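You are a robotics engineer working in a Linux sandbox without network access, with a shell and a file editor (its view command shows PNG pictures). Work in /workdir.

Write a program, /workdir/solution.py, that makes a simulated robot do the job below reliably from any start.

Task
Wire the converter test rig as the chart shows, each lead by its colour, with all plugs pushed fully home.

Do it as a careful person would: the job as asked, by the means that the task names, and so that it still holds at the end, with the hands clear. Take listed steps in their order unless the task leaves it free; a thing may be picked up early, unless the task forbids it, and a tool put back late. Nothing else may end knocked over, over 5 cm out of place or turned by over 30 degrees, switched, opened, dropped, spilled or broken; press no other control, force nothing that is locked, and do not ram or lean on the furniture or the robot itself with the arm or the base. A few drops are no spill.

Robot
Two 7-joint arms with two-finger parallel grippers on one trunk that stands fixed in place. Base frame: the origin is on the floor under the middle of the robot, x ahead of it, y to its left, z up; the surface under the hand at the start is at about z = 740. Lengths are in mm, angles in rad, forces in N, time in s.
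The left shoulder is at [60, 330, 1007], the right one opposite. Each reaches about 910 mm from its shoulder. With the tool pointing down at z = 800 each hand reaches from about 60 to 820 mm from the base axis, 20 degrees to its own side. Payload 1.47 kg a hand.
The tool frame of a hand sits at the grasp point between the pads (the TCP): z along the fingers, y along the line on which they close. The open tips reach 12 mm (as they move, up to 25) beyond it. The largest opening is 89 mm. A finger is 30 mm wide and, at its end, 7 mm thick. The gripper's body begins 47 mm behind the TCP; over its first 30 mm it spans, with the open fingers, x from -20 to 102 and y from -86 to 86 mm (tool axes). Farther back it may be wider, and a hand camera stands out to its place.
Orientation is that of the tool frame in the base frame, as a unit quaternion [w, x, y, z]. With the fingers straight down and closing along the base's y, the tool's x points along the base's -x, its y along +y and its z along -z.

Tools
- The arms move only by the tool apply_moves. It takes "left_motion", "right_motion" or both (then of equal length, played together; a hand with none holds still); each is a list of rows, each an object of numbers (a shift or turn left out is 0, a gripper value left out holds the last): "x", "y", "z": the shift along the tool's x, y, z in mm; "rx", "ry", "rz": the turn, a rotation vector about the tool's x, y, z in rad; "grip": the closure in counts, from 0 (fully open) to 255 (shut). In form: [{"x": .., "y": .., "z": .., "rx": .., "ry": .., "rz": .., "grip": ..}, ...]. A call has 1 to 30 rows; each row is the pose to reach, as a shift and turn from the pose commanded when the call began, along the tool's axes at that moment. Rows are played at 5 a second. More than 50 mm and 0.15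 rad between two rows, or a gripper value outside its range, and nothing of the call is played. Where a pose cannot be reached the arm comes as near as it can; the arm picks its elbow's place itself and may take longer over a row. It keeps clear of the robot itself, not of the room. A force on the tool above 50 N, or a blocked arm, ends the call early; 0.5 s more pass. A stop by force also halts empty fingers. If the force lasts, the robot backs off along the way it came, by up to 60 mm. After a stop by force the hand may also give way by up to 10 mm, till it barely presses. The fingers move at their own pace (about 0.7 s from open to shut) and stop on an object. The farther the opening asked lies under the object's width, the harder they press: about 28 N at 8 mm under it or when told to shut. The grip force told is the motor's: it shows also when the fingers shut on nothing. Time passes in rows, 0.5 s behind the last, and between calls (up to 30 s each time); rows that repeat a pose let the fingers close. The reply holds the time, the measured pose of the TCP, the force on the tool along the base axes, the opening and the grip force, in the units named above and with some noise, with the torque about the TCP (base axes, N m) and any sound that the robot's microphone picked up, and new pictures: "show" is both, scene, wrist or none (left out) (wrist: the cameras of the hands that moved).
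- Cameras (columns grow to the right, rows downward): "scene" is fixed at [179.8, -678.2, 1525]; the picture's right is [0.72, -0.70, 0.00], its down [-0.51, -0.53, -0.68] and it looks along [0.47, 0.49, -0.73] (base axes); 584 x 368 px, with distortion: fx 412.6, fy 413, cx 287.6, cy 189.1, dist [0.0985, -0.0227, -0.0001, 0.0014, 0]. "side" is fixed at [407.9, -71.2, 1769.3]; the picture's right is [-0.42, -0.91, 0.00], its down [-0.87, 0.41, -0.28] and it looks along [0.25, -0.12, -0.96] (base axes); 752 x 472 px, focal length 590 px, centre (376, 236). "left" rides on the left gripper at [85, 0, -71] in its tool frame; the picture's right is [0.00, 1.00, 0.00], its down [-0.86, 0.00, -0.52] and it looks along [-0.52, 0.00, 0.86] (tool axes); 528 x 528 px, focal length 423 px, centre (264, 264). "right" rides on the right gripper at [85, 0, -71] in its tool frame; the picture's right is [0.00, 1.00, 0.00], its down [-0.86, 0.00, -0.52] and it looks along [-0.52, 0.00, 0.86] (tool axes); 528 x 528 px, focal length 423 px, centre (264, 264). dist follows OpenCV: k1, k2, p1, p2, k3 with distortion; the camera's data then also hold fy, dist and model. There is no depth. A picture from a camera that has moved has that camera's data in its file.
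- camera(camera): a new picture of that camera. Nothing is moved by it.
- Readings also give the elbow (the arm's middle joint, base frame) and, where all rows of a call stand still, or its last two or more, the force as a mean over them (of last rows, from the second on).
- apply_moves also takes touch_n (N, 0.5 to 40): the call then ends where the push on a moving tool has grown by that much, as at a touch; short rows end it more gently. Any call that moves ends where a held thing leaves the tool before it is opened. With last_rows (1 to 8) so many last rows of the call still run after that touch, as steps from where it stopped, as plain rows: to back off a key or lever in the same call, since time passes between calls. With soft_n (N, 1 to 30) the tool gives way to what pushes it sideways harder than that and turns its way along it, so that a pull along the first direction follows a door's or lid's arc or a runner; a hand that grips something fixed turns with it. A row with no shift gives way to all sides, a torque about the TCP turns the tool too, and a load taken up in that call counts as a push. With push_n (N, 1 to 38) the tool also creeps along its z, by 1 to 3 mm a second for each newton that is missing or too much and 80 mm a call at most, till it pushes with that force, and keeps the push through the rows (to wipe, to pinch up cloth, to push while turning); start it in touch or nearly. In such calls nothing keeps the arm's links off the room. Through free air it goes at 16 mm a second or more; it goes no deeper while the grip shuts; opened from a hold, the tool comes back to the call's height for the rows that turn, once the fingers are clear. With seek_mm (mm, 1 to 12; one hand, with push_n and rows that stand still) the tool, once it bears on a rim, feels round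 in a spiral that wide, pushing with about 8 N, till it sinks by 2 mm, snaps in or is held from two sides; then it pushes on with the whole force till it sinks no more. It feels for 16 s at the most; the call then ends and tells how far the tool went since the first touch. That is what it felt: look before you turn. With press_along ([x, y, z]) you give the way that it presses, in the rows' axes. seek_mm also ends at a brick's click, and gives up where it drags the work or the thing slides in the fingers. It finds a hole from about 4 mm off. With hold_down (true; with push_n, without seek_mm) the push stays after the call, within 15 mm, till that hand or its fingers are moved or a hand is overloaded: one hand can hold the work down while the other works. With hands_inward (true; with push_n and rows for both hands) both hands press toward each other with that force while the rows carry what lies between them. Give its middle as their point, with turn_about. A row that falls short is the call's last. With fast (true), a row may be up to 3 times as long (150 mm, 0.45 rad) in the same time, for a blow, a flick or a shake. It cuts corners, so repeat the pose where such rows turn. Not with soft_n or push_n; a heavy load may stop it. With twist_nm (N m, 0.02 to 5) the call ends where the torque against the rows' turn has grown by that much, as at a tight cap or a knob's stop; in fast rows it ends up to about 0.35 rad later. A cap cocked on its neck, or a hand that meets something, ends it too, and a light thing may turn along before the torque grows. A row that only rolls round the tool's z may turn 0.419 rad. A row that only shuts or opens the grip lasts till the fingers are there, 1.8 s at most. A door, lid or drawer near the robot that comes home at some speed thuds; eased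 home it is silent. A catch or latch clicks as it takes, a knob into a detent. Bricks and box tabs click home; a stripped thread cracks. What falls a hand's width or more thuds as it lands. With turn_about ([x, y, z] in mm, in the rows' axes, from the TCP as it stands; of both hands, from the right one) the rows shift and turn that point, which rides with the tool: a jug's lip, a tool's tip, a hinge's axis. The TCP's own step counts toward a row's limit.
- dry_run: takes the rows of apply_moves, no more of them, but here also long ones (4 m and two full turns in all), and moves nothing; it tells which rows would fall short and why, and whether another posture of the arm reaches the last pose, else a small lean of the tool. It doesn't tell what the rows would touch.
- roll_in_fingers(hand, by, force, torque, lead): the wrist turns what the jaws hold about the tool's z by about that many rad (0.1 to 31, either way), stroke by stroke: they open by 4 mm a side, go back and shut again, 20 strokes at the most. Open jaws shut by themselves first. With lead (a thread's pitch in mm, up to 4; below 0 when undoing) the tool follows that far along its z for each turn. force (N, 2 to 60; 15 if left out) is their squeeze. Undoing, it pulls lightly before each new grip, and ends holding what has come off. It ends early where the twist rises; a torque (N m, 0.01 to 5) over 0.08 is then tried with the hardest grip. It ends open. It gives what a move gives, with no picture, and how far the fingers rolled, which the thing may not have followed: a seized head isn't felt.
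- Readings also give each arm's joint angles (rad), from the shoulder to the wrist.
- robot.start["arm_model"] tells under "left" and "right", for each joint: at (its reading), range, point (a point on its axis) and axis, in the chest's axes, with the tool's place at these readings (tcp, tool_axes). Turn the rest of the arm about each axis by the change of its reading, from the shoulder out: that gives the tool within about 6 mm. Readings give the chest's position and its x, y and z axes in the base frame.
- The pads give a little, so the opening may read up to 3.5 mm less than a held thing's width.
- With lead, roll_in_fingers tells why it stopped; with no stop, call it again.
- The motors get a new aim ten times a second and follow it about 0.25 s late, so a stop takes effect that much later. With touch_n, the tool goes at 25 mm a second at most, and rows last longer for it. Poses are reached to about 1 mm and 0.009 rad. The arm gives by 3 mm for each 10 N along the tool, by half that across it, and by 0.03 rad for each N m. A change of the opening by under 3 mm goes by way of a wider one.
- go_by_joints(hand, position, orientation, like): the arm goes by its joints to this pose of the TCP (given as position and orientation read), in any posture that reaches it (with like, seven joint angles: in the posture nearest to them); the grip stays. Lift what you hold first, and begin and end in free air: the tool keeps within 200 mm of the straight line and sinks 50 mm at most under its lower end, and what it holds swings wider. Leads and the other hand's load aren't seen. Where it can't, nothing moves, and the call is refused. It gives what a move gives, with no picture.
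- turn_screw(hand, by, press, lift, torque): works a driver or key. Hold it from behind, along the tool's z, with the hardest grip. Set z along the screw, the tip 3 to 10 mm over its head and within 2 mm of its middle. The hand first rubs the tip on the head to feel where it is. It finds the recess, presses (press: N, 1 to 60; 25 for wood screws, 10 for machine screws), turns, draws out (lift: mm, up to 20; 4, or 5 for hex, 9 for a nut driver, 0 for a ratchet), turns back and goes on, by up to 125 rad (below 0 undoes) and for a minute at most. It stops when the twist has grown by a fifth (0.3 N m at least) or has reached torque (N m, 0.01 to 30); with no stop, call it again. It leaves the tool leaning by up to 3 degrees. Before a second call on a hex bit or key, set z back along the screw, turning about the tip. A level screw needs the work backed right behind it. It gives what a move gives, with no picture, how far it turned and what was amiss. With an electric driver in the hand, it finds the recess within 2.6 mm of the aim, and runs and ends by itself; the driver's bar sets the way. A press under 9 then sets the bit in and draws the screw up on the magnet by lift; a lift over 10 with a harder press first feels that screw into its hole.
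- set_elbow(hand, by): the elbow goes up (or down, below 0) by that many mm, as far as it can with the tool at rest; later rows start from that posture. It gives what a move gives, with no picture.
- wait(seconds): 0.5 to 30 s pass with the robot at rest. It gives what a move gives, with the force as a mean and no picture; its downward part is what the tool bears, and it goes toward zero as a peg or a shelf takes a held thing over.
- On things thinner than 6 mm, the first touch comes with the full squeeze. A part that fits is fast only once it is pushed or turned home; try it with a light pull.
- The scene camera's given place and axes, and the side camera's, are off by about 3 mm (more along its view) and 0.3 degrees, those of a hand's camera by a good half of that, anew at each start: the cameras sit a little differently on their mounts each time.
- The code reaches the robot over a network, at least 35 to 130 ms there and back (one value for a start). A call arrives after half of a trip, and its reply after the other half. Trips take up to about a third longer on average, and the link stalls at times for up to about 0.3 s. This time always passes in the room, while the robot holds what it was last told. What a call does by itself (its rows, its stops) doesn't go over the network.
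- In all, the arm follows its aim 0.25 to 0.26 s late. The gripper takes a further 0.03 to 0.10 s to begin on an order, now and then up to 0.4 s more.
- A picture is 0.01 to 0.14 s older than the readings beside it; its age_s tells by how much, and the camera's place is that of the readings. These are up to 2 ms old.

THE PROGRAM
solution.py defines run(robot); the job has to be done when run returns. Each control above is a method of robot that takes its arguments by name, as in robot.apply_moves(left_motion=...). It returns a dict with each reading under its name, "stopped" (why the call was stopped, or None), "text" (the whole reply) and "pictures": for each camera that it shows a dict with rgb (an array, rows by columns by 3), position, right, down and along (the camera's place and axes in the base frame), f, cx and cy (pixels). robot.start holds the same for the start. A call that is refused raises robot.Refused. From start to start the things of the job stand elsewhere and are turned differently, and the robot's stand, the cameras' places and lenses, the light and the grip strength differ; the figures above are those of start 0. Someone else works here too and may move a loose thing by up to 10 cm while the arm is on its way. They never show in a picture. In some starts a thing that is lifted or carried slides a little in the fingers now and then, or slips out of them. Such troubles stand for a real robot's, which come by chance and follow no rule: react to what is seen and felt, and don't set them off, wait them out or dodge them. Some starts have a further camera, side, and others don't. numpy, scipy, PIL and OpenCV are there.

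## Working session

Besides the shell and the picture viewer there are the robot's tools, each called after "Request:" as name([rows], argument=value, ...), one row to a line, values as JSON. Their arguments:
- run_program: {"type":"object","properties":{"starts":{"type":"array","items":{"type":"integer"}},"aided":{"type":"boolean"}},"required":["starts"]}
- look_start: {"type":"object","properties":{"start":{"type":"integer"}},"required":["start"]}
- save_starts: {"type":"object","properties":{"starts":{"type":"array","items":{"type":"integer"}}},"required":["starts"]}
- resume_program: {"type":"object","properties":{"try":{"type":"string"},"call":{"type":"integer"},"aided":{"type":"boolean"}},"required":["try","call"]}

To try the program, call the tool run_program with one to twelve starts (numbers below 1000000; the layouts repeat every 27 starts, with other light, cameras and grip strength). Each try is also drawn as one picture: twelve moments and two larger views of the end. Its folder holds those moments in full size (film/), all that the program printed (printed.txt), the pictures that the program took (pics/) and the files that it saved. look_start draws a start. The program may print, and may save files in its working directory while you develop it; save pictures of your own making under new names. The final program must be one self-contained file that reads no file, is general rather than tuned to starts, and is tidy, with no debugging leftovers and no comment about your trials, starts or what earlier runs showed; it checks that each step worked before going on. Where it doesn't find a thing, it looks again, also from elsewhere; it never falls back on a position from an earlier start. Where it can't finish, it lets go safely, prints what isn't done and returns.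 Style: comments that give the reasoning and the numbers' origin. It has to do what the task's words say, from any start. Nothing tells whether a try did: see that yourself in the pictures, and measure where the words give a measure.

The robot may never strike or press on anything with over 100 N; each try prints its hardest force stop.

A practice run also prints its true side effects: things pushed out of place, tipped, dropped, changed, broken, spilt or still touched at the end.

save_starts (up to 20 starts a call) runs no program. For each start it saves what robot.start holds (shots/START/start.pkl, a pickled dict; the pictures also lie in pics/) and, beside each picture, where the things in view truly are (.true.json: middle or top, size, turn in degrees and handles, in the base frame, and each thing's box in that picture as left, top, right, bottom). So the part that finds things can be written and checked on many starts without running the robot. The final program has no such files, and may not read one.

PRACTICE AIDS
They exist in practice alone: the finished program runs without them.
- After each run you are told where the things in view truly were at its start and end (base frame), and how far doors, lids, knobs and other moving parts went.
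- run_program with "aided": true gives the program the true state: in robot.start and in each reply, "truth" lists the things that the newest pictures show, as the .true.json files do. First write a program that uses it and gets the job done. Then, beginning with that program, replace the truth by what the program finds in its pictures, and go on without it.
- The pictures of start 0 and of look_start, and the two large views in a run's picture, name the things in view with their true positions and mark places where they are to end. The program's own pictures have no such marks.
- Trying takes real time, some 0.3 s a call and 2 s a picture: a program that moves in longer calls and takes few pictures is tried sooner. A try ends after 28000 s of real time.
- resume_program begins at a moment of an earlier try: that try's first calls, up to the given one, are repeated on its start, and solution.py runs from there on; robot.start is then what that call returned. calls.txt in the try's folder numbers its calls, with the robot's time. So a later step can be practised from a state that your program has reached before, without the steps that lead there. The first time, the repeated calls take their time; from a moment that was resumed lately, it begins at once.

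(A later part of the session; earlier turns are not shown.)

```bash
def finger_boxes(opening):
    """Pads, their backing and the links of both fingers, as boxes in the tool frame."""
    half = opening / 2
    end = PAD_END - 13.0 * (opening / 89.0) ** 3  # the linkage draws the tips back as it opens
    boxes = [((-PAD_HALF, half, end - 39), (PAD_HALF, half + 7, end)),
             ((-9, half + 7, end - 39), (9, half + 13, end - 9)),
             ((-14, half + 1, -47), (14, half + 16, end - 39)),
             ((-8, half + 14, -47), (8, half + 30, end - 50)),
             ((-8, half + 28, -66), (8, 58 + 0.3 * opening, end - 60))]
    return boxes + [((a[0], -b[1], a[2]), (b[0], -a[1], b[2])) for a, b in boxes]


def find_rig_roughly(views):
    """Best match of the row of coloured modules in the pictures, as (score, Rig)."""
    cell, reach = 4.0, 232.0
    x, y = np.meshgrid(np.arange(200, 1150, cell), np.arange(-900, 600, cell), indexing="ij")
    plane = np.stack([x, y, np.full_like(x, BOARD_HEIGHT + 50)], -1)  # about the modules' tops
    local = np.stack(np.meshgrid(*[np.arange(-reach, reach + 1, cell)] * 2, indexing="ij"), -1)
    # Warmth (log of red over blue) and brightness against the board's; a colour
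    # cast only adds a constant to these, which the correlation ignores.
    looks = {"plinth": (0.3, -0.3), "supply": (0.15, 0.45), "ammeter": (1.35, 0.2),
             "converter": (-0.2, 0.25), "load": (0.0, 0.2), "resistor": (0.1, -0.25)}
    best = (0.0, None)
    for view in views:
        seen = view.sample(view.clear(), plane) > 0.9
        log = np.log(view.sample(cv2.GaussianBlur(view.rgb, (0, 0), 1.0), plane) + 8)
        picture = np.dstack([log[..., 0] - log[..., 2], log[..., 1]])
        if not seen.any():
            continue
        picture[~seen] = np.median(picture[seen], axis=0)

        def match(yaw):
            u = local @ turn(UP * np.radians(yaw))[:2, :2] + (36, 0)
            inside = ((np.abs(u[..., 0] - 36) < 100) & (np.abs(u[..., 1]) < 210)).astype(np.float32)
            template = np.zeros(u.shape, np.float32)
            for name, look in looks.items():
                low, high = SOLIDS[name]
                template[((u > low[:2]) & (u < high[:2])).all(-1)] = look
            template[(np.abs(u - (58, 53)) < (21, 30)).all(-1)] = looks["supply"]  # the dial
            score = 0.0
            for k, weight in enumerate((0.7, 0.3)):
                t = (template[..., k] - template[..., k][inside > 0].mean()) * inside
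                mean = cv2.filter2D(picture[..., k], -1, inside / inside.sum())
                spread = cv2.filter2D(picture[..., k] ** 2, -1, inside / inside.sum()) - mean ** 2
                score += weight * cv2.filter2D(picture[..., k], -1, t) / np.sqrt(
                    (np.maximum(spread, 0) + 0.01) * inside.sum() * (t * t).sum())
            i = np.unravel_index(score.argmax(), score.shape)
            middle = np.array([x[i], y[i], BOARD_HEIGHT])
            return float(score[i]), Rig(middle - 36 * heading(yaw), yaw)

        # The rig faces the robot, give or take a generous angle.
        rough = max((match(yaw) for yaw in range(-48, 49, 12)), key=lambda m: m[0])
        found = max((match(rough[1].yaw + d) for d in range(-6, 7, 2)), key=lambda m: m[0])
        best = max(best, found, key=lambda m: m[0])
    return best


def ring_map(view, rig, name, reach):
    """Likeness to a socket's ring round its expected place, on a 0.5 mm grid."""
    span = np.arange(-reach - 12, reach + 12.1, 0.5)
    grid = np.stack([*np.meshgrid(span, span, indexing="ij"), np.zeros((len(span),) * 2)], -1)
    points = rig.to_base(grid + SOCKETS[name])
    green = np.log(view.sample(view.rgb, points)[..., 1] + 10)  # red and black are both dark in green
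    r = np.hypot(*np.meshgrid(*[np.arange(-12, 12.1, 0.5)] * 2))
    dark = (r < 2.3) | ((r > RING_INNER) & (r < RING_OUTER))
    score = cv2.matchTemplate(green, cv2.GaussianBlur(1 - dark.astype(np.float32), (0, 0), 1.0), cv2.TM_CCOEFF_NORMED)
    return score * (view.sample(view.clear(), points[24:-24, 24:-24]) > 0.9)


def align_rings(view, rig, reach=30):
    """Shift and turn a rough rig until its rings match the picture: (rings matched, Rig)."""
    maps = {name: cv2.dilate(ring_map(view, rig, name, reach + 25), np.ones((5, 5))) for name in SOCKETS}
    size, best = 4 * reach + 1, (-1.0, 0, rig)
    for yaw in np.arange(-7, 7.1, 0.5):
        layers = []
        for name, place in SOCKETS.items():
            i, j = np.round(50 + 2 * (turn(UP * np.radians(yaw)) @ place - place)[:2]).astype(int)
            layers.append(maps[name][i:i + size, j:j + size])
        total = np.sum(np.maximum(np.array(layers) - 0.3, 0), axis=0)
        i, j = np.unravel_index(total.argmax(), total.shape)
        if total[i, j] > best[0]:
            best = (total[i, j], sum(layer[i, j] > 0.55 for layer in layers),
                    Rig(rig.to_base([i / 2 - reach, j / 2 - reach, 0]), rig.yaw + yaw))
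    return best[1:]


def find_ring(view, rig, name, reach=4):
    """Middle of a socket's ring on its panel, or None.  Each spoke measures the
    ring's radius on its own, so a cable or finger across it does no harm."""
    score = ring_map(view, rig, name, reach)
    if score.max() < 0.35:
        return None
    i, j = np.unravel_index(score.argmax(), score.shape)
    middle = rig.to_base(np.add(SOCKETS[name], (i / 2 - reach, j / 2 - reach, 0)))
    spokes = heading(np.arange(0, 360, 7.5))
    offsets, band = np.arange(-1.5, 1.51, 0.05), (RING_INNER + RING_OUTER) / 2
    green = np.log(view.rgb[..., 1] + 10)

    def along(radius):
        return view.sample(green, middle + spokes[:, None] * (radius + offsets)[:, None])

    # A spoke's ring lies where the inner edge falls and the outer edge rises together.
    fall = along(RING_INNER - 0.5) - along(RING_INNER + 0.5)
    rise = along(RING_OUTER + 0.5) - along(RING_OUTER - 0.5)
    contrast = np.sqrt(np.maximum(fall, 0) * np.maximum(rise, 0))
    weight = np.maximum(contrast - 0.7 * contrast.max(1, keepdims=True), 0) + 1e-9
    found = (weight * offsets).sum(1) / weight.sum(1)
    usable = (contrast.max(1) > 0.2) & (view.sample(view.clear(), middle + band * spokes) > 0.9)
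    good, shift = usable, np.zeros(2)
    for limit in (0.8, 0.4, 0.3):
        if good.sum() < 24:  # half of the ring
            return None
        shift = np.linalg.lstsq(spokes[good, :2], found[good], rcond=None)[0]
        good = usable & (np.abs(spokes[:, :2] @ shift - found) < limit)
    return middle + np.append(shift, 0) if good.sum() >= 24 else None


# Probes of a plug as (map, wanted, [(along, aside), ...]): coloured body and
# tail with nothing of that colour beside them, a brass pin that ends, a cable.
PROBES = (
    ("colour", 1, [(s, t) for s in (-15.5, -10, -4, 2, 8.5) for t in (-4, 0, 4)]),
    ("colour", 0, [(s, 8.5) for s in (-15, -9, -3, 3, 9)]),
    ("colour", 0, [(s, -8.5) for s in (-15, -9, -3, 3, 9)]),
    ("colour", 0, [(s, t) for s in (14.5, 18, 22) for t in (-4.5, 4.5)]),
    ("brass", 1, [(s, 0) for s in (15, 17.5, 20, 22.5, 25)]),
    ("either", 0, [(s, t) for s in (31, 34) for t in (-1.5, 0, 1.5)]),
    ("colour", 1, [(s, 0) for s in (-20, -23, -26, -29, -32)]),
    ("colour", 0, [(s, t) for s in (-22, -26) for t in (-5.5, 5.5)]),
)
PROBE_WEIGHTS = np.array([3.0, 1.0, 1.0, 1.0, 1.0, 0.7, 0.7, 0.7])
PROBE_POINTS = np.array([p for _, _, group in PROBES for p in group], float)
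PROBE_ENDS = np.cumsum([0] + [len(group) for _, _, group in PROBES])


def plug_scores(views, colour, middles, axes):
    """How well each of many poses fits the pictures, 0 to 1: a weighted geometric
    mean of the probe groups, so that one that fails outright spoils the fit."""
    total = np.zeros(len(middles))
    for view in views:
        aside = unit(np.cross(axes, middles - view.place))
        pixels = view.project(middles[:, None] + PROBE_POINTS[:, :1] * axes[:, None]
                              + PROBE_POINTS[:, 1:] * aside[:, None])
        values = {"colour": sample_pixels(view.likeness(colour), pixels),
                  "brass": sample_pixels(view.likeness("brass"), pixels)}
        values["either"] = np.maximum(values["colour"], values["brass"])
        clear = sample_pixels(view.clear(), pixels)
        for k, (kind, wanted, _) in enumerate(PROBES):
            part = slice(PROBE_ENDS[k], PROBE_ENDS[k + 1])
            agree = values[kind][:, part] if wanted else 1 - values[kind][:, part]
            agree = agree * clear[:, part] + 0.4 * (1 - clear[:, part])  # unseen counts as doubtful
            total += PROBE_WEIGHTS[k] * np.log(0.1 + 0.9 * agree.mean(1))
    return np.exp(total / (PROBE_WEIGHTS.sum() * len(views)))


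def thick_spots(view, colour):
    """Middles of the patches of a colour that are thicker than a cable, as (pixel, radius)."""
    mask = ((view.likeness(colour) > 0.5) & (view.clear() > 0.5)).astype(np.uint8)
    depth = cv2.distanceTransform(mask, cv2.DIST_L2, 5)
    ridge = (depth > 3.0) & (depth >= 0.85 * cv2.dilate(depth, np.ones((25, 25), np.uint8)))
    count, labels, _, middles = cv2.connectedComponentsWithStats(ridge.astype(np.uint8))
    return [(middles[k], depth[labels == k].max()) for k in range(1, count)]


def climb(views, colour, rig, plug, flat):
    """Local search for the best pose near a guess.  flat keeps it lying on the board."""
    random = np.random.default_rng(0)
    for spread in (3.0, 2.0, 1.2, 0.7, 0.4):
        middles = plug.middle + random.normal(0, spread, (400, 3))
        axes = plug.axis + random.normal(0, spread * 0.05, (400, 3))
        middles[0], axes[0] = plug.middle, plug.axis
        if flat:
            middles[:, 2], axes[:, 2] = rig.origin[2] + BODY_RADIUS, 0.0
        scores = plug_scores(views, colour, middles, unit(axes))
        best = np.argsort(scores)[-8:]
        plug = Plug(middles[best].mean(0), unit(axes)[best].mean(0), scores.max())
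    return plug


def find_plugs(views, colour, rig):
    """Loose plugs of a colour, best first.  One picture finds only those that lie
    flat on the board; two or more find them at any height and slope."""
    flat = len(views) == 1
    heights = np.array([BODY_RADIUS] if flat else np.r_[6:30:4, 30:100:5], float)
    directions = np.concatenate([heading(np.arange(0, 360, 15.0), rise)
                                 for rise in ((0,) if flat else (-60, -40, -20, 0, 20))])
    guesses = []
    for view in views:
        for pixel, radius in thick_spots(view, colour):
            ray = view.ray(pixel)
            if ray[2] > -0.2:
                continue
            ranges = (rig.origin[2] + heights - view.place[2]) / ray[2]
            points = view.place + ranges[:, None] * ray
            size = radius * ranges * (ray @ view.axes[2]) / view.focal[0] / BODY_RADIUS
            keep = (size > 0.6) & (size < 1.7) & (rig.distance(points) > 2)
            for other in views:
                keep &= other.sample(other.likeness(colour), points) > 0.3
            if keep.any():
                axes = np.tile(directions, (keep.sum(), 1))
                middles = np.repeat(points[keep], len(directions), 0) - (SHOULDER + BODY_END) / 2 * axes
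                scores = plug_scores(views, colour, middles, axes)
                guesses += [Plug(middles[k], axes[k], scores[k]) for k in np.argsort(scores)[-2:]]
    guesses = sorted((g for g in guesses if g.score > 0.35), key=lambda g: -g.score)[:10]
    plugs = []
    for plug in sorted((climb(views, colour, rig, g, flat) for g in guesses), key=lambda g: -g.score):
        if plug.score > 0.55 and all(np.linalg.norm(plug.middle - p.middle) > 11 for p in plugs):
            plugs.append(plug)
    return plugs


def outline(view, plug):
    """Points on a plug's silhouette as (along, aside, across, is pin): aside is
    square to the line of sight, across is square to that and to the axis."""
    points = []
    for side in (-1, 1):
        points += [(s, side * BODY_RADIUS, 0, 0) for s in np.linspace(BODY_END + 2, SHOULDER - 2, 9)]
        points += [(s, side * np.interp(s, (TAIL_END, BODY_END), TAIL_RADII[::-1]), 0, 0) for s in (-23, -25)]
        points += [(s, side * PIN_RADIUS, 0, 1) for s in (17, 19, 21, 23, 25)]
        facing = np.sign(plug.axis @ (plug.middle - view.place))
        for aside in (3.2, 3.8, 4.4, 5.0):
            points.append((SHOULDER, side * aside, -facing * np.sqrt(BODY_RADIUS ** 2 - aside ** 2), 0))
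        for aside in (4.8, 5.3):
            points.append((BODY_END, side * aside, facing * np.sqrt(BODY_RADIUS ** 2 - aside ** 2), 0))
    return np.array(points, float)


def outline_pixels(view, plug, points):
    sight = unit(plug.middle - view.place)
    aside = unit(np.cross(plug.axis, sight))
    across = np.cross(aside, plug.axis)  # leads away from the camera
    return view.project(plug.middle + points[:, :3] @ np.array([plug.axis, aside, across]))


def refine_plug(views, colour, plug):
    """Fit the silhouette to the edges in two or more pictures, to a fraction of a mm."""
    for reach in (1.6, 1.0, 0.7):
        edges = []
        for view in views:
            points = outline(view, plug)
            pixels = outline_pixels(view, plug, points)
            rim = points[:, 2] != 0
            # Outward is sideways along the flanks and along the axis at the rims.
            nudge = np.where(rim[:, None], np.outer(np.sign(points[:, 0]), (1, 0, 0, 0)),
                             np.outer(np.sign(points[:, 1]), (0, 1, 0, 0)))
            normals = unit(outline_pixels(view, plug, points + nudge) - pixels)
            scale = view.focal[0] / ((plug.middle - view.place) @ view.axes[2])
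            offsets = np.linspace(-reach, reach, 21) * scale
            lines = pixels[:, None] + offsets[:, None] * normals[:, None]
            step = normals[:, None] * max(1.0, 0.4 * scale)
            drops = [sample_pixels(image, lines - step) - sample_pixels(image, lines + step)
                     for image in (view.likeness(colour), view.likeness("brass"))]
            drop = np.where(points[:, 3:] > 0, drops[1], drops[0])
            weight = np.maximum(drop - 0.6 * drop.max(1, keepdims=True), 0) + 1e-9
            good = (drop.max(1) > 0.2) & (sample_pixels(view.clear(), pixels) > 0.9)
            found = pixels + normals * ((weight * offsets).sum(1) / weight.sum(1))[:, None]
            edges.append((view, points[good], found[good], normals[good]))
        start = plug

        def posed(x):
            return Plug(start.middle + x[:3], start.axis + x[3:6] / 20, start.score)

        def misfit(x):
            # x[6] lets the whole outline swell, which blur and shadow make it do.
            errors = [((outline_pixels(view, posed(x), points) - found) * normals).sum(1) + x[6]
                      for view, points, found, normals in edges]
            return np.concatenate(errors + [0.15 * x])

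        plug = posed(least_squares(misfit, np.zeros(7), loss="soft_l1", f_scale=0.5).x)
    return plug

E
cat > dev/t1.py <<'E'
import sys,time;sys.path.insert(0,'dev')
from truth import *
exec(open('src/a_model.py').read()+open('src/b_vision.py').read())
np.set_printoptions(precision=1,suppress=True,linewidth=180)
for s in range(40):
    d,pl,o,yaw,R=load(s); t=time.time()
    V={c:View(p,c,d.get(c+'_width')) for c,p in d['pictures'].items()}
    out=[]
    for c,v in V.items():
        sc,r=find_rig_roughly([v]); out.append('%s %.2f %3d %4.1f'%(c[:2],sc,min(999,np.linalg.norm(r.origin-o)),r.yaw-np.degrees(yaw)))
    rig=Rig(o,np.degrees(yaw)); res=[]
    for h in('left','right'):
        v=V[h]; v.balance(rig,v.white)
        for col in('red','black','yellow','green','blue'):
            f=find_plugs([v],col,rig)
            for n,p,a in pl:
                if n==col and v.sample(v.clear(),np.array([p+a*30,p-a*30])).min()>.9:
                    m=[q for q in f if np.linalg.norm(q.middle-p)<7 and q.axis@a>.97]
                    res.append('%s%d'%(col[:3],m[0].score*100) if m else 'MISS'+col)
            for q in f:
                if not any(n==col and np.linalg.norm(q.middle-p)<7 and q.axis@a>.97 for n,p,a in pl): res.append('FALSE%s%d'%(col,q.score*100)+str(rig.to_rig(q.middle)))
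    sc=[int(r[3:]) for r in res if r[0] not in 'MF']
    print(s,' | '.join(out),len(sc),min(sc),[r for r in res if r[0] in 'MF' or int(r[3:])<75],round(time.time()-t,1))
E
python3 dev/t1.py
```

```text
0 sc 0.62   9 -4.5 | ri 0.62   7 -0.5 | le 0.24 103 -22.5 | si 0.77   6 -0.5 13 97 ['FALSEred83[-93.8 279.    6. ]', 'FALSEred82[-93.2 239.6   6. ]', 'FALSEblack73[147.8 123.5   6. ]', 'FALSEblack61[-206.8 -293.2    6. ]', 'FALSEblack60[-206.7 -305.1    6. ]', 'FALSEblack58[133.2 158.9   6. ]', 'FALSEyellow86[150.4  89.3   6. ]', 'FALSEyellow80[128.4  28.    6. ]', 'FALSEgreen69[ -86.7 -237.1    6. ]', 'FALSEgreen69[ -87.2 -277.2    6. ]', 'FALSEblue69[ -87.3 -362.1    6. ]', 'FALSEblue69[ -88.1 -322.1    6. ]'] 2.5
1 sc 0.76   9 -0.9 | ri 0.51  21  3.1 | le 0.53  25  1.1 | si 0.52   4 -2.9 10 99 ['FALSEred83[471.7  36.8   6. ]', 'FALSEred83[-91.2 279.1   6. ]', 'FALSEred82[464.1 170.6   6. ]', 'FALSEred79[453.  171.3   6. ]', 'FALSEblack75[467.8 115.4   6. ]', 'FALSEblack73[128.8 120.4   6. ]', 'FALSEblack72[129.1 153.7   6. ]', 'FALSEblack68[456.1 116.9   6. ]', 'FALSEyellow80[141.1  34.8   6. ]', 'FALSEyellow73[470.2 -17.3   6. ]', 'FALSEyellow65[ 80.1 599.5   6. ]', 'FALSEyellow64[100.  603.1   6. ]', 'FALSEblack70[  64.4 -203.6    6. ]', 'FALSEblack69[  18.5 -203.8    6. ]', 'FALSEblack64[ 393.  -220.1    6. ]'] 2.6
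2 sc 0.81   9 -0.5 | ri 0.45  37  5.5 | le 0.42  34 -2.5 | si 0.53   6 -4.5 10 97 ['FALSEred84[-90.6 278.4   6. ]', 'FALSEred83[-90.8 239.5   6. ]', 'FALSEblack76[137.1 143.2   6. ]', 'FALSEblack75[139.9 131.5   6. ]', 'FALSEyellow85[151.6  47.7   6. ]', 'FALSEyellow79[151.8  31.3   6. ]', 'FALSEblack72[ 380.6 -275.9    6. ]', 'FALSEyellow69[-107.    82.3    6. ]', 'FALSEgreen70[ -88.9 -280.4    6. ]', 'FALSEgreen69[ -89. -240.    6.]', 'FALSEblue70[ -90.  -325.1    6. ]', 'FALSEblue70[ -89.8 -365.4    6. ]'] 2.2
3 sc 0.67  12  1.3 | ri 0.43  32 -0.7 | le 0.42  14  3.3 | si 0.73   7 -0.7 10 93 ['FALSEblack66[114.9 129.    6. ]', 'FALSEblack66[119.4 117.8   6. ]', 'FALSEblack63[145.1 -58.5   6. ]', 'FALSEblack78[  85.8 -205.7    6. ]', 'FALSEblack74[  23.6 -205.3    6. ]', 'FALSEblack67[  44.7 -451.5    6. ]', 'FALSEblack61[ 375.8 -304.1    6. ]', 'FALSEyellow66[136.8 101.6   6. ]', 'FALSEyellow65[146.3 113.5   6. ]'] 2.2
4 sc 0.77  10 -0.7 | ri 0.28 240  1.3 | le 0.48   2  1.3 | si 0.66  11 -0.7 10 96 ['FALSEred82[-90.  241.9   6. ]', 'FALSEred82[-92.  282.2   6. ]', 'FALSEred61[292.5 245.5   6. ]', 'FALSEblack76[143.5 126.9   6. ]', 'FALSEblack75[145.3 159.4   6. ]', 'FALSEyellow87[155.2  17.5   6. ]', 'FALSEyellow86[155.6  54.6   6. ]', 'FALSEyellow80[155.9  38.4   6. ]', 'FALSEyellow77[152.8   4.9   6. ]', 'FALSEblack68[  27.7 -207.     6. ]', 'FALSEblack65[ 386.3 -156.6    6. ]', 'FALSEblack63[ 386.9 -179.4    6. ]', 'FALSEgreen69[ -88.7 -280.7    6. ]', 'FALSEgreen69[ -88.6 -241.     6. ]', 'FALSEblue69[ -89.  -364.7    6. ]', 'FALSEblue68[ -88.6 -325.     6. ]'] 2.1
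5 sc 0.77   6 -1.1 | ri 0.58  27  2.9 | le 0.56  40 -7.1 | si 0.61   1 -3.1 10 99 ['FALSEred82[-92.  279.5   6. ]', 'FALSEred82[-91.6 239.7   6. ]', 'FALSEred80[494.1  -7.4   6. ]', 'FALSEred79[505. 125.   6.]', 'FALSEred78[482.5  -4.1   6. ]', 'FALSEblack75[503.3  69.9   6. ]', 'FALSEblack67[491.7  72.6   6. ]', 'FALSEblack64[117.1 135.1   6. ]', 'FALSEyellow75[484.1 -59.4   6. ]', 'FALSEyellow66[115.  615.7   6. ]', 'FALSEblack65[-102.2 -357.     6. ]', 'FALSEblack64[ -91.7 -352.1    6. ]', 'FALSEyellow69[-107.    85.1    6. ]', 'FALSEyellow65[-148.8   81.1    6. ]'] 2.3
6 sc 0.77   8  0.1 | ri 0.49   4  0.1 | le 0.25 204  0.1 | si 0.53   5 -3.9 11 98 ['FALSEred83[-87.4 279.1   6. ]', 'FALSEred82[-91. 238.   6.]', 'FALSEblack75[147.4 114.6   6. ]', 'FALSEblack72[149.4 136.1   6. ]', 'FALSEyellow64[-73.2 587.5   6. ]', 'FALSEyellow62[324.9 618.2   6. ]', 'FALSEblack66[  38.3 -359.5    6. ]', 'FALSEblack63[ 53.2 232.2   6. ]', 'FALSEblack62[  17.4 -346.3    6. ]', 'FALSEblack59[ 104.2 -409.3    6. ]', 'FALSEyellow86[155.2  60.7   6. ]', 'FALSEyellow81[155.6  88.6   6. ]', 'FALSEyellow80[154.7 106.5   6. ]', 'FALSEgreen65[ 137.7 -135.6    6. ]', 'FALSEblue63[ -73.6 -369.8    6. ]', 'FALSEblue62[ -95.9 -366.     6. ]'] 2.4
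7 sc 0.76   5 -1.5 | ri 0.43  38  6.5 | le 0.56  26 -1.5 | si 0.52   1 -5.5 10 94 ['FALSEred83[-92.6 241.5   6. ]', 'FALSEred81[-91.9 281.6   6. ]', 'FALSEblack66[-40.1 120.3   6. ]', 'FALSEblack65[-43.7  82.2   6. ]', 'FALSEblack63[124.8 129.5   6. ]', 'FALSEblack63[121.  142.6   6. ]', 'FALSEblack79[  88.8 -207.     6. ]', 'FALSEblack74[  42.9 -206.2    6. ]', 'FALSEblack73[  54.1 -206.7    6. ]', 'FALSEblack73[  72.7 -206.7    6. ]', 'FALSEblack72[-109.9 -319.     6. ]', 'FALSEblack66[-110.  -353.9    6. ]', 'FALSEyellow57[-133.9 -368.6    6. ]', 'FALSEgreen69[ -90.4 -241.3    6. ]', 'FALSEgreen69[ -93.1 -281.5    6. ]', 'FALSEgreen68[ 111.6 -126.     6. ]'] 2.2
8 sc 0.73   1 -0.8 | ri 0.29 763 -0.8 | le 0.35  32  1.2 | si 0.55   8 -0.8 8 97 ['FALSEred83[-90.8 238.2   6. ]', 'FALSEred82[-90.5 279.1   6. ]', 'FALSEblack73[140.2 118.4   6. ]', 'FALSEblack72[140.4 132.2   6. ]', 'FALSEblack69[-110.6  323.2    6. ]', 'FALSEyellow65[363.5 576.9   6. ]', 'FALSEyellow59[240.3 207.5   6. ]', 'FALSEblack76[-460.9 -533.7    6. ]', 'FALSEblack75[-401.5 -608.8    6. ]', 'FALSEblack71[-447.  -552.4    6. ]', 'FALSEblack71[  98.7 -615.6    6. ]', 'FALSEblack64[-440.5 -498.2    6. ]', 'FALSEblue70[ -85.9 -321.3    6. ]', 'FALSEblue70[ -87.3 -361.7    6. ]'] 2.3
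9 sc 0.78   6 -0.5 | ri 0.46   2 -2.5 | le 0.34  88  1.5 | si 0.63   6 -0.5 11 99 ['FALSEred83[-91.8 240.7   6. ]', 'FALSEblack73[134.4 143.    6. ]', 'FALSEblack73[134.7 128.6   6. ]', 'FALSEyellow76[145.8  55.4   6. ]', 'FALSEyellow82[152.5  75.4   6. ]', 'FALSEyellow76[135.   33.3   6. ]', 'FALSEblue70[ -92.3 -364.3    6. ]'] 2.3
10 sc 0.76   6  0.0 | ri 0.33  40  4.0 | le 0.56  33  0.0 | si 0.79   4  0.0 10 97 ['FALSEred82[-94.4 280.1   6. ]', 'FALSEred82[-93.2 240.2   6. ]', 'FALSEblack73[135.6 151.7   6. ]', 'FALSEblack72[133.4 136.3   6. ]', 'FALSEyellow81[147.   29.5   6. ]', 'FALSEyellow76[130.2  81.7   6. ]', 'FALSEyellow70[141.7  71.4   6. ]', 'FALSEyellow62[234.9 337.5   6. ]', 'FALSEblack68[  35.2 -205.2    6. ]', 'FALSEblack66[-111.4 -379.2    6. ]', 'FALSEblack65[-108.6 -359.3    6. ]', 'FALSEgreen66[ 134.6 -169.8    6. ]', 'FALSEgreen63[ 140.4 -118.8    6. ]', 'FALSEgreen63[ 111.7 -124.5    6. ]'] 2.5
11 sc 0.76  13 -0.7 | ri 0.29  35  1.3 | le 0.27 246 -24.7 | si 0.48  16 -4.7 8 96 ['FALSEred83[-90.1 283.2   6. ]', 'FALSEred82[-90.2 243.6   6. ]', 'FALSEred62[265.8 203.1   6. ]', 'FALSEblack69[-107.2  325.9    6. ]', 'FALSEyellow62[341.8 652.    6. ]', 'FALSEyellow62[ -5.  640.9   6. ]', 'FALSEyellow61[221.6 216.1   6. ]', 'FALSEyellow61[  8.9 640.2   6. ]', 'FALSEyellow83[-107.1   93.7    6. ]', 'FALSEyellow73[-146.1   86.3    6. ]', 'FALSEgreen69[ -91. -279.    6.]', 'FALSEgreen69[ -91.3 -239.2    6. ]', 'FALSEblue69[ -91.8 -363.2    6. ]', 'FALSEblue69[ -91.8 -323.5    6. ]'] 2.4
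12 sc 0.74   9  0.1 | ri 0.34   3 -1.9 | le 0.43   3  0.1 | si 0.52   3 -3.9 12 97 ['FALSEred84[-90.9 238.3   6. ]', 'FALSEred83[-92.3 278.2   6. ]', 'FALSEblack76[146.2 138.5   6. ]', 'FALSEblack70[-110.1  323.1    6. ]', 'FALSEblack70[-112.1  362.6    6. ]', 'FALSEyellow84[157.   44.7   6. ]', 'FALSEyellow81[156.9   7.2   6. ]', 'FALSEblack74[-63.4 114.1   6. ]', 'FALSEblack63[-50.1 129.9   6. ]', 'FALSEblack62[ 55.8 204.1   6. ]'] 2.5
13 sc 0.53  10 -3.7 | ri 0.54  32  4.3 | le 0.35  69 -13.7 | si 0.79   4  0.3 10 97 ['FALSEred82[-91.6 277.9   6. ]', 'FALSEred81[-91.7 238.9   6. ]', 'FALSEblack74[139.5 122.9   6. ]', 'FALSEblack73[137. 135.   6.]', 'FALSEyellow64[-187.4  558.4    6. ]', 'FALSEred75[476.7 190.6   6. ]', 'FALSEred71[487.2 195.1   6. ]', 'FALSEblack71[490.5  59.3   6. ]', 'FALSEblack57[124.5 190.8   6. ]', 'FALSEyellow75[483.  138.2   6. ]', 'FALSEyellow71[-106.    96.8    6. ]', 'FALSEgreen68[ -87.7 -238.5    6. ]', 'FALSEgreen66[490.  -90.1   6. ]', 'FALSEblue73[ 501.3 -144.     6. ]', 'FALSEblue72[493.6  -9.1   6. ]'] 2.5
14 sc 0.73   6 -0.7 | ri 0.40   6 -0.7 | le 0.42   9  7.3 | si 0.76   6  1.3 9 99 ['FALSEred84[-92.8 241.    6. ]', 'FALSEred83[-92.9 281.9   6. ]', 'FALSEred82[453.8 176.    6. ]', 'FALSEred58[266.3 200.7   6. ]', 'FALSEblack77[458.9 121.3   6. ]', 'FALSEyellow80[133.3  19.2   6. ]', 'FALSEyellow65[238.4 211.7   6. ]', 'FALSEblack76[ 114.3 -182.2    6. ]', 'FALSEblack74[ 114.  -124.7    6. ]', 'FALSEblack67[ 117.9 -171.7    6. ]', 'FALSEblack65[ 113.6 -141.9    6. ]', 'FALSEyellow85[172.3  71.5   6. ]', 'FALSEyellow82[-104.2   99.3    6. ]', 'FALSEyellow78[167.5  96.4   6. ]', 'FALSEyellow72[-144.7   87.9    6. ]', 'FALSEgreen64[ 155.8 -122.8    6. ]', 'FALSEgreen64[ 155.8 -174.1    6. ]', 'FALSEblue73[ -91.5 -327.3    6. ]'] 2.8
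15 sc 0.75   4 -0.6 | ri 0.25 650 49.4 | le 0.50   2 -2.6 | si 0.52   9 -4.6 7 98 ['FALSEred83[-90.2 278.1   6. ]', 'FALSEred82[-89.5 237.7   6. ]', 'FALSEblack74[142.9 115.    6. ]', 'FALSEblack74[144.  140.4   6. ]', 'FALSEblack73[142.7 151.7   6. ]', 'FALSEblack72[141.9 126.2   6. ]', 'FALSEyellow87[154.5   5.3   6. ]', 'FALSEyellow80[136.  -16.2   6. ]', 'FALSEblack66[-404.4 -571.5    6. ]', 'FALSEblack62[ -25.1 -602.2    6. ]', 'FALSEblack62[-287.6 -578.3    6. ]', 'FALSEblack62[-301.5 -577.     6. ]', 'FALSEblack62[-135.1 -590.5    6. ]', 'FALSEblack62[ -85.6 -594.2    6. ]', 'FALSEblack62[-213.5 -584.1    6. ]', 'FALSEblue69[ -88.1 -363.5    6. ]'] 2.6
16 sc 0.75   8 -1.8 | ri 0.51   1 -1.8 | le 0.58  33 -3.8 | si 0.75   5  0.2 12 98 ['FALSEred83[-91.3 241.5   6. ]', 'FALSEred82[-90.2 281.5   6. ]', 'FALSEblack74[138.  125.6   6. ]', 'FALSEblack72[137.1 155.6   6. ]', 'FALSEyellow86[150.4  15.5   6. ]', 'FALSEyellow84[131.   -6.3   6. ]', 'FALSEyellow79[111.3  -7.3   6. ]', 'FALSEblack68[ 374.5 -244.1    6. ]', 'FALSEblack68[-207.5 -373.2    6. ]', 'FALSEblack63[-206.9 -360.8    6. ]', 'FALSEblack63[-209.3 -349.     6. ]', 'FALSEyellow80[153.1  84.8   6. ]', 'FALSEyellow74[151.3  44.3   6. ]', 'FALSEyellow68[131.2  32.3   6. ]', 'FALSEgreen67[ -88.5 -280.5    6. ]'] 2.7
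17 sc 0.69  12 -3.2 | ri 0.45   5 -3.2 | le 0.57  17  0.8 | si 0.71   2  0.8 10 99 ['FALSEred82[-90.2 281.4   6. ]', 'FALSEred81[-90.2 240.7   6. ]', 'FALSEred75[487.4 128.5   6. ]', 'FALSEred75[496.3  -9.6   6. ]', 'FALSEred74[507.9 -12.    6. ]', 'FALSEblack75[502.2  70.2   6. ]', 'FALSEblack65[117.5 132.3   6. ]', 'FALSEblack63[121.4 151.3   6. ]', 'FALSEyellow80[133.1  29.4   6. ]', 'FALSEyellow73[502.7 -67.5   6. ]', 'FALSEblack75[485.6  16.    6. ]', 'FALSEblack70[  39.2 -203.8    6. ]', 'FALSEblack65[ 421.2 -261.3    6. ]', 'FALSEyellow77[129.1  93.1   6. ]', 'FALSEyellow74[478.7  97.5   6. ]', 'FALSEgreen68[ 489.9 -132.6    6. ]', 'FALSEblue75[488.6 -53.4   6. ]', 'FALSEblue75[ 497.4 -190.2    6. ]'] 2.5
18 sc 0.57  15 -2.5 | ri 0.49  37  3.5 | le 0.55  21 -2.5 | si 0.74   8 -0.5 10 95 ['FALSEred83[-89.6 282.    6. ]', 'FALSEred82[-89.8 241.    6. ]', 'FALSEblack64[119.3 122.8   6. ]', 'FALSEblack64[114.3 142.    6. ]', 'FALSEblack77[  86.  -205.8    6. ]', 'FALSEblack71[  68.4 -206.3    6. ]', 'FALSEblack68[ 393.  -304.2    6. ]', 'FALSEblack55[128.  183.1   6. ]', 'FALSEyellow85[-104.4   94.8    6. ]', 'FALSEyellow77[-144.8   94.7    6. ]', 'FALSEgreen69[ -88.8 -281.2    6. ]'] 2.2
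19 sc 0.75  16 -1.4 | ri 0.40  50  6.6 | le 0.37  72  0.6 | si 0.70   3  0.6 10 98 ['FALSEred83[-90.5 280.1   6. ]', 'FALSEred79[-90.8 240.4   6. ]', 'FALSEred66[424.8  13.3   6. ]', 'FALSEred65[424.4  49.9   6. ]', 'FALSEblack70[-106.6  324.     6. ]', 'FALSEblack69[142.8 139.3   6. ]', 'FALSEblack68[-108.7  361.6    6. ]', 'FALSEblack66[142.9 127.    6. ]', 'FALSEyellow83[153.3  49.    6. ]', 'FALSEyellow77[153.3  33.1   6. ]', 'FALSEyellow64[-24.9 570.5   6. ]', 'FALSEyellow64[-123.2  572.2    6. ]', 'FALSEyellow63[-110.8  571.2    6. ]', 'FALSEblack68[ 396.2 -538.6    6. ]', 'FALSEblack62[ 213.1 -456.8    6. ]', 'FALSEblack62[ 195.8 -449.     6. ]', 'FALSEblack60[ 375.7 -527.1    6. ]', 'FALSEblack60[ 360.4 -523.2    6. ]', 'FALSEblack58[ 350.9 -515.8    6. ]', 'FALSEblack57[ 313.6 -498.9    6. ]', 'FALSEgreen69[ -86.8 -277.2    6. ]', 'FALSEgreen68[ -87.4 -237.2    6. ]', 'FALSEgreen66[ 122.3 -176.4    6. ]', 'FALSEgreen64[ 129.9 -163.6    6. ]', 'FALSEblue69[ -87.8 -361.4    6. ]', 'FALSEblue68[ -85.  -318.9    6. ]'] 2.4
20 sc 0.74   9 -1.0 | ri 0.44   3 -1.0 | le 0.48  54 -11.0 | si 0.54   5 -3.0 11 98 ['FALSEred84[-88.1 239.4   6. ]', 'FALSEred83[-88.9 279.8   6. ]', 'FALSEblack72[138.2 140.2   6. ]', 'FALSEyellow66[332.2 590.7   6. ]', 'FALSEyellow65[319.3 591.4   6. ]', 'FALSEblack67[-45.7 138.1   6. ]', 'FALSEblack59[-127.6 -359.1    6. ]', 'FALSEyellow90[-145.   102.6    6. ]', 'FALSEyellow81[161.8  99.6   6. ]', 'FALSEyellow81[165.   88.9   6. ]', 'FALSEgreen70[ -88.9 -237.3    6. ]', 'FALSEgreen70[ -89.9 -277.4    6. ]', 'FALSEgreen65[ 148.  -129.7    6. ]', 'FALSEblue71[ -90.8 -362.6    6. ]'] 2.5
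21 sc 0.78   5 -1.0 | ri 0.60   4 -3.0 | le 0.45  45 -7.0 | si 0.68   6  1.0 12 96 ['FALSEred82[-91.3 280.6   6. ]', 'FALSEred81[-91.  240.5   6. ]', 'FALSEred61[328.1 164.2   6. ]', 'FALSEblack69[131.2 129.1   6. ]', 'FALSEblack70[-207.2 -298.7    6. ]', 'FALSEblack62[-207.9 -243.4    6. ]', 'FALSEblack62[-207.8 -230.2    6. ]', 'FALSEblack62[-207.9 -267.     6. ]', 'FALSEblack61[143.3 147.4   6. ]', 'FALSEblack61[129.5 147.3   6. ]', 'FALSEyellow81[128.1  17.4   6. ]', 'FALSEyellow80[150.5  49.2   6. ]', 'FALSEyellow79[146.2  93.7   6. ]'] 2.6
22 sc 0.75   3 -1.0 | ri 0.26 272 -1.0 | le 0.39  62  1.0 | si 0.49   8 -5.0 10 98 ['FALSEred82[-91.1 239.3   6. ]', 'FALSEblack73[140.  125.3   6. ]', 'FALSEblack73[142.4 139.9   6. ]', 'FALSEblack68[-131.1  100.6    6. ]', 'FALSEyellow84[154.5  47.    6. ]', 'FALSEyellow78[154.6  31.3   6. ]', 'FALSEblack62[ 370.9 -268.4    6. ]', 'FALSEgreen69[ -89.3 -279.3    6. ]', 'FALSEgreen68[ -89.4 -239.4    6. ]', 'FALSEgreen64[ 121.6 -158.     6. ]', 'FALSEblue69[ -89.9 -323.8    6. ]', 'FALSEblue69[ -90.  -363.8    6. ]'] 2.4
23 sc 0.75   8 -2.1 | ri 0.32  38  3.9 | le 0.25  87 -22.1 | si 0.53   9 -4.1 10 98 ['FALSEred82[-91.5 278.5   6. ]', 'FALSEred81[-90.8 239.5   6. ]', 'FALSEred61[322.  141.6   6. ]', 'FALSEblack73[140.9 133.9   6. ]', 'FALSEblack72[140.4 121.5   6. ]', 'FALSEgreen62[ 142.6 -118.2    6. ]'] 2.2
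24 sc 0.52   7 -2.3 | ri 0.60   5 -0.3 | le 0.32  91 -14.3 | si 0.78   5 -0.3 10 98 ['FALSEred82[-88.8 239.5   6. ]', 'FALSEred82[-89.5 280.4   6. ]', 'FALSEred65[275.6 275.6   6. ]', 'FALSEblack71[-107.7  364.3    6. ]', 'FALSEblack70[-44.3 180.1   6. ]', 'FALSEblack67[-40.7 136.    6. ]', 'FALSEblack63[135.1 146.7   6. ]', 'FALSEyellow65[260.2 272.8   6. ]', 'FALSEyellow61[145.4  11.8   6. ]', 'FALSEyellow58[238.5 282.1   6. ]', 'FALSEred75[-88.7 242.2   6. ]', 'FALSEblack73[-46.8 183.6   6. ]', 'FALSEblack72[ 10.1 223.2   6. ]', 'FALSEblack68[ 52.1 263.1   6. ]', 'FALSEblack67[ 28.1 244.9   6. ]', 'FALSEblack59[ -98.3 -350.3    6. ]', 'FALSEyellow86[142.4  53.2   6. ]', 'FALSEyellow86[142.3  92.    6. ]', 'FALSEyellow76[139.1  39.8   6. ]', 'FALSEblue68[ -86.1 -367.7    6. ]'] 2.4
25 sc 0.71  10  0.1 | ri 0.59  24  0.1 | le 0.58   4  2.1 | si 0.77   5  0.1 10 99 ['FALSEred81[-92.2 279.3   6. ]', 'FALSEred80[-92.3 239.    6. ]', 'FALSEred69[494.7 269.6   6. ]', 'FALSEred69[498.1 125.1   6. ]', 'FALSEred68[485.4 127.1   6. ]', 'FALSEred63[296.8 265.3   6. ]', 'FALSEblack70[487.9 -24.3   6. ]', 'FALSEblack68[504.5 211.    6. ]', 'FALSEblack63[-81.8 325.    6. ]', 'FALSEblack63[493.4 211.6   6. ]', 'FALSEblack62[-82.  360.7   6. ]', 'FALSEyellow83[106.  -17.3   6. ]', 'FALSEyellow80[121.5  37.1   6. ]', 'FALSEyellow80[124.4  48.    6. ]', 'FALSEyellow71[486.5  64.6   6. ]', 'FALSEblue71[484.1 -99.1   6. ]', 'FALSEblue65[472.3 -92.7   6. ]', 'FALSEblack66[509.1 118.    6. ]', 'FALSEblack65[ 396.2 -147.8    6. ]', 'FALSEblack62[490.5 114.8   6. ]', 'FALSEblack61[-103.7 -350.4    6. ]', 'FALSEblack61[ 395.3 -184.7    6. ]', 'FALSEblack60[-127.8 -355.1    6. ]', 'FALSEblack60[ 398.6 -165.6    6. ]', 'FALSEyellow85[142.9  52.2   6. ]', 'FALSEyellow81[142.8  70.9   6. ]', 'FALSEgreen63[495.9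 -36.5   6. ]', 'FALSEblue69[498.8  47.5   6. ]', 'FALSEblue68[489.3 -88.6   6. ]', 'FALSEblue63[486.8  44.2   6. ]', 'FALSEblue61[476.9 -86.5   6. ]'] 2.6
26 sc 0.46 624  0.9 | ri 0.41  29  0.9 | le 0.57  25 -1.1 | si 0.68  11  0.9 11 99 ['FALSEred83[-92.2 238.3   6. ]', 'FALSEred82[-92.3 277.6   6. ]', 'FALSEred79[449.6  19.5   6. ]', 'FALSEred79[447.2 158.    6. ]', 'FALSEblack75[461.1  99.4   6. ]', 'FALSEblack71[447.9 101.1   6. ]', 'FALSEblack69[119.9 136.4   6. ]', 'FALSEblack66[121.1 -37.8   6. ]', 'FALSEyellow76[453.2 -39.4   6. ]', 'FALSEblack67[ 366.2 -232.2    6. ]', 'FALSEblack63[ 372.5 -242.6    6. ]', 'FALSEblack62[ 372.2 -253.7    6. ]', 'FALSEyellow79[151.8  58.4   6. ]', 'FALSEyellow72[152.   69.9   6. ]', 'FALSEgreen68[ -87.7 -240.2    6. ]', 'FALSEgreen68[ -89.2 -280.4    6. ]', 'FALSEblue69[ -90.1 -365.     6. ]', 'FALSEblue68[ -89.2 -324.7    6. ]'] 2.3
27 sc 0.77   6 -0.5 | ri 0.50  33  3.5 | le 0.35  83  1.5 | si 0.78   3  1.5 9 98 ['FALSEred83[-90.8 239.9   6. ]', 'FALSEred79[-92.3 280.    6. ]', 'FALSEblack72[142.6 124.4   6. ]', 'FALSEblack71[146.  141.6   6. ]', 'FALSEyellow81[156.1  48.3   6. ]', 'FALSEblack68[-110.  -354.9    6. ]', 'FALSEblack67[ 378.2 -259.2    6. ]', 'FALSEblack61[ -92.8 -350.7    6. ]', 'FALSEyellow89[-106.2   99.     6. ]', 'FALSEyellow83[-146.3   97.     6. ]', 'FALSEyellow57[-133.5 -365.6    6. ]', 'FALSEgreen69[ -89.7 -278.9    6. ]', 'FALSEgreen68[ -89.8 -238.7    6. ]', 'FALSEblue69[ -90.8 -323.6    6. ]', 'FALSEblue69[ -90.5 -363.7    6. ]'] 2.3
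28 sc 0.76   5 -0.9 | ri 0.39  37  5.1 | le 0.49  49 -6.9 | si 0.78   2  1.1 10 97 ['FALSEred83[-90.3 238.5   6. ]', 'FALSEred82[-90.5 278.5   6. ]', 'FALSEred77[471.8  10.6   6. ]', 'FALSEred73[472.  144.1   6. ]', 'FALSEblack75[475.1  88.6   6. ]', 'FALSEblack68[131.3 138.7   6. ]', 'FALSEblack67[134.  122.2   6. ]', 'FALSEblack71[-110.5 -355.1    6. ]', 'FALSEgreen64[ 132.3 -121.3    6. ]', 'FALSEgreen60[ 133.9 -136.3    6. ]', 'FALSEgreen59[ 134.3 -161.5    6. ]'] 2.4
29 sc 0.76   7 -0.5 | ri 0.27  49  3.5 | le 0.50  46 -6.5 | si 0.74   5 -0.5 10 99 ['FALSEred82[-91.4 239.5   6. ]', 'FALSEred81[-92.4 280.4   6. ]', 'FALSEblack69[129.8 135.    6. ]', 'FALSEblack68[130.1 119.5   6. ]', 'FALSEyellow77[121.8  71.1   6. ]', 'FALSEgreen68[ -92.2 -279.3    6. ]', 'FALSEgreen68[ -90.3 -237.2    6. ]', 'FALSEgreen65[ 109.5 -177.9    6. ]', 'FALSEgreen62[ 134.6 -167.     6. ]', 'FALSEblue69[ -92.8 -363.1    6. ]', 'FALSEblue69[ -93.9 -323.8    6. ]'] 2.5
30 sc 0.70   2  1.3 | ri 0.54  26  1.3 | le 0.40  10  7.3 | si 0.69   4 -0.7 11 96 ['FALSEred83[-90.4 243.1   6. ]', 'FALSEyellow77[111.2 -16.1   6. ]', 'FALSEyellow61[222.2 566.9   6. ]', 'FALSEblack67[126.6 201.6   6. ]', 'FALSEyellow86[144.1  49.5   6. ]', 'FALSEyellow78[119.6  26.3   6. ]'] 2.6
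31 sc 0.76   6 -0.7 | ri 0.46  30  1.3 | le 0.51   7 -4.7 | si 0.51   3 -4.7 9 96 ['FALSEred83[-93.8 279.8   6. ]', 'FALSEred83[-93.2 239.8   6. ]', 'FALSEred61[281.4 227.3   6. ]', 'FALSEblack78[143.4 135.6   6. ]', 'FALSEblack75[142.7 147.    6. ]', 'FALSEblack72[-46.5 -52.1   6. ]', 'FALSEblack70[-37.2 -63.6   6. ]', 'FALSEblack61[-205.9   77.9    6. ]', 'FALSEyellow83[136.2  -9.    6. ]', 'FALSEyellow80[153.2  37.3   6. ]', 'FALSEyellow80[153.1  19.4   6. ]', 'FALSEyellow80[124.7  -7.4   6. ]', 'FALSEyellow76[156.4   7.9   6. ]', 'FALSEblack73[-110.7 -318.9    6. ]', 'FALSEblack72[-110.4 -274.2    6. ]', 'FALSEblack62[ 387.5 -190.2    6. ]', 'FALSEyellow86[-145.8   94.2    6. ]', 'FALSEyellow84[147.9  52.2   6. ]', 'FALSEyellow77[147.1  67.3   6. ]', 'FALSEgreen70[ -90.4 -282.     6. ]'] 2.6
32 sc 0.79   3  0.9 | ri 0.60  27 -1.1 | le 0.56   6  2.9 | si 0.53   8 -3.1 12 91 ['FALSEred83[-88.6 238.8   6. ]', 'FALSEred83[-89.5 278.8   6. ]', 'FALSEred82[508.6 143.3   6. ]', 'FALSEred82[496.7   5.1   6. ]', 'FALSEblack69[508.4  85.3   6. ]', 'FALSEblack66[117.7 139.4   6. ]', 'FALSEblack66[114.4 125.3   6. ]', 'FALSEyellow79[134.3  37.4   6. ]', 'FALSEyellow72[488.5 -50.4   6. ]', 'FALSEblack64[ 382.4 -265.7    6. ]', 'FALSEblack63[ 105.6 -435.2    6. ]', 'FALSEblack61[122.5 150.4   6. ]', 'FALSEblack60[-138.8 -323.2    6. ]', 'FALSEblack60[-110.5 -315.2    6. ]', 'FALSEblack59[  24.5 -352.9    6. ]', 'FALSEblack59[136.6 148.2   6. ]', 'FALSEyellow86[-106.1   94.1    6. ]', 'FALSEyellow86[142.3  79.4   6. ]', 'FALSEyellow81[143.7  57.3   6. ]', 'FALSEyellow80[139.7  94.1   6. ]'] 2.6
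33 sc 0.74   4 -1.9 | ri 0.33  65  8.1 | le 0.43  57 -9.9 | si 0.74   4  0.1 10 97 ['FALSEred82[-90.7 237.4   6. ]', 'FALSEred82[-90.4 276.6   6. ]', 'FALSEblack74[139.2 142.5   6. ]', 'FALSEblack74[143.7 130.3   6. ]', 'FALSEyellow79[138.9  71.7   6. ]', 'FALSEyellow77[125.4  74.5   6. ]', 'FALSEgreen66[ 133.7 -161.1    6. ]', 'FALSEgreen62[ 136.4 -119.5    6. ]'] 2.4
34 sc 0.79   7  0.5 | ri 0.61  26  0.5 | le 0.56  21 -1.5 | si 0.51   4 -5.5 10 97 ['FALSEred84[482.   -0.2   6. ]', 'FALSEred83[-90.7 237.7   6. ]', 'FALSEred82[-90.8 277.6   6. ]', 'FALSEblack76[483.2 -56.1   6. ]', 'FALSEblack69[472.4 -50.8   6. ]', 'FALSEblack69[118.5 143.7   6. ]', 'FALSEblack69[118.6 129.1   6. ]', 'FALSEblack66[-38.5  84.5   6. ]', 'FALSEblack65[-41.6  19.4   6. ]', 'FALSEyellow84[136.1  48.5   6. ]', 'FALSEyellow68[-144.5  -24.5    6. ]', 'FALSEyellow66[131.4 587.5   6. ]', 'FALSEyellow64[-116.7  -42.3    6. ]', 'FALSEblack76[  84.5 -204.6    6. ]', 'FALSEblack70[  73.3 -204.7    6. ]', 'FALSEblack69[ 414.5 -381.     6. ]', 'FALSEblack67[-43.2   6.5   6. ]', 'FALSEblack66[-43.4  45.7   6. ]', 'FALSEblack66[-43.1  67.9   6. ]', 'FALSEyellow71[-107.7   82.9    6. ]', 'FALSEgreen69[ -90.1 -282.2    6. ]', 'FALSEgreen69[ -90.3 -242.1    6. ]', 'FALSEblue69[ -90.  -326.9    6. ]'] 2.4
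35 sc 0.74   4 -0.8 | ri 0.35  35  3.2 | le 0.38   7 -0.8 | si 0.73   1  1.2 11 98 ['FALSEred83[-90.4 280.    6. ]', 'FALSEred61[300.2 204.4   6. ]', 'FALSEblack75[147.5 150.3   6. ]', 'FALSEyellow81[157.1  26.2   6. ]', 'FALSEyellow63[ 14.7 578.1   6. ]', 'FALSEyellow60[255.4 206.    6. ]', 'FALSEyellow60[235.7 217.9   6. ]', 'FALSEblack66[-208.  -370.7    6. ]', 'FALSEyellow78[156.1  60.7   6. ]', 'FALSEgreen69[ -88. -280.    6.]', 'FALSEgreen69[ -88.5 -239.7    6. ]', 'FALSEblue69[ -89.  -324.9    6. ]'] 2.3
36 sc 0.75   8 -0.5 | ri 0.41   2 -2.5 | le 0.29 546 -32.5 | si 0.55   2 -2.5 10 98 ['FALSEred83[-92.3 241.5   6. ]', 'FALSEred82[-92. 282.   6.]', 'FALSEblack74[143.4 139.9   6. ]', 'FALSEblack73[142.  115.4   6. ]', 'FALSEyellow65[-128.7  588.6    6. ]', 'FALSEyellow63[-145.3  588.     6. ]', 'FALSEyellow63[-113.3  588.3    6. ]', 'FALSEblack61[-209.9 -344.7    6. ]', 'FALSEyellow80[164.   76.1   6. ]', 'FALSEyellow73[161.5  50.1   6. ]'] 2.3
37 sc 0.75   4 -2.0 | ri 0.45   2  0.0 | le 0.57   7 -2.0 | si 0.73   4  0.0 12 98 ['FALSEred82[-92.8 241.6   6. ]', 'FALSEred82[-93.1 281.4   6. ]', 'FALSEred61[267.  346.9   6. ]', 'FALSEblack73[137.7 137.1   6. ]', 'FALSEblack70[137.3 161.4   6. ]', 'FALSEyellow84[129.7   2.9   6. ]', 'FALSEyellow81[146.3  40.3   6. ]', 'FALSEyellow77[148.4  18.5   6. ]', 'FALSEyellow70[116.3   2.8   6. ]', 'FALSEyellow82[145.5  68.3   6. ]', 'FALSEyellow81[144.9  79.8   6. ]', 'FALSEgreen70[ 121.1 -180.9    6. ]'] 2.2
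38 sc 0.77   2 -0.7 | ri 0.58  49  1.3 | le 0.27  58 -8.7 | si 0.54   7 -4.7 9 97 ['FALSEred84[-90.1 279.4   6. ]', 'FALSEred83[-90.  239.5   6. ]', 'FALSEred61[279.8 211.6   6. ]', 'FALSEblack75[153.6 119.9   6. ]', 'FALSEyellow61[241.7 211.8   6. ]', 'FALSEblack73[-210.9 -245.2    6. ]', 'FALSEblack68[152.8 179.4   6. ]', 'FALSEblack66[-211.8 -185.8    6. ]', 'FALSEblack66[-212.2 -198.8    6. ]', 'FALSEyellow84[157.8 106.    6. ]', 'FALSEyellow78[157.4  76.3   6. ]', 'FALSEyellow75[145.7  26.6   6. ]', 'FALSEgreen74[ -98.5 -238.1    6. ]', 'FALSEgreen70[ -92.4 -277.     6. ]'] 2.1
39 sc 0.78   5  0.1 | ri 0.34  25  0.1 | le 0.57   7 -1.9 | si 0.51  15 -3.9 10 97 ['FALSEred81[-87.8 241.1   6. ]', 'FALSEred80[-88.  281.7   6. ]', 'FALSEblack74[148.4 127.8   6. ]', 'FALSEblack69[-108.3  365.8    6. ]', 'FALSEblack61[-206.9   15.7    6. ]', 'FALSEyellow87[160.8  11.3   6. ]', 'FALSEyellow86[141.1 -11.4   6. ]', 'FALSEyellow80[118.6 -11.8   6. ]', 'FALSEblack61[ 397.1 -296.1    6. ]', 'FALSEyellow66[137.5  92.3   6. ]', 'FALSEgreen74[ 114.9 -178.8    6. ]', 'FALSEgreen68[ -91.2 -239.8    6. ]', 'FALSEgreen68[ -89.5 -277.4    6. ]', 'FALSEgreen66[ 116.1 -118.6    6. ]', 'FALSEgreen61[ 119.7 -132.5    6. ]', 'FALSEblue67[ -89.4 -362.3    6. ]'] 2.1
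```

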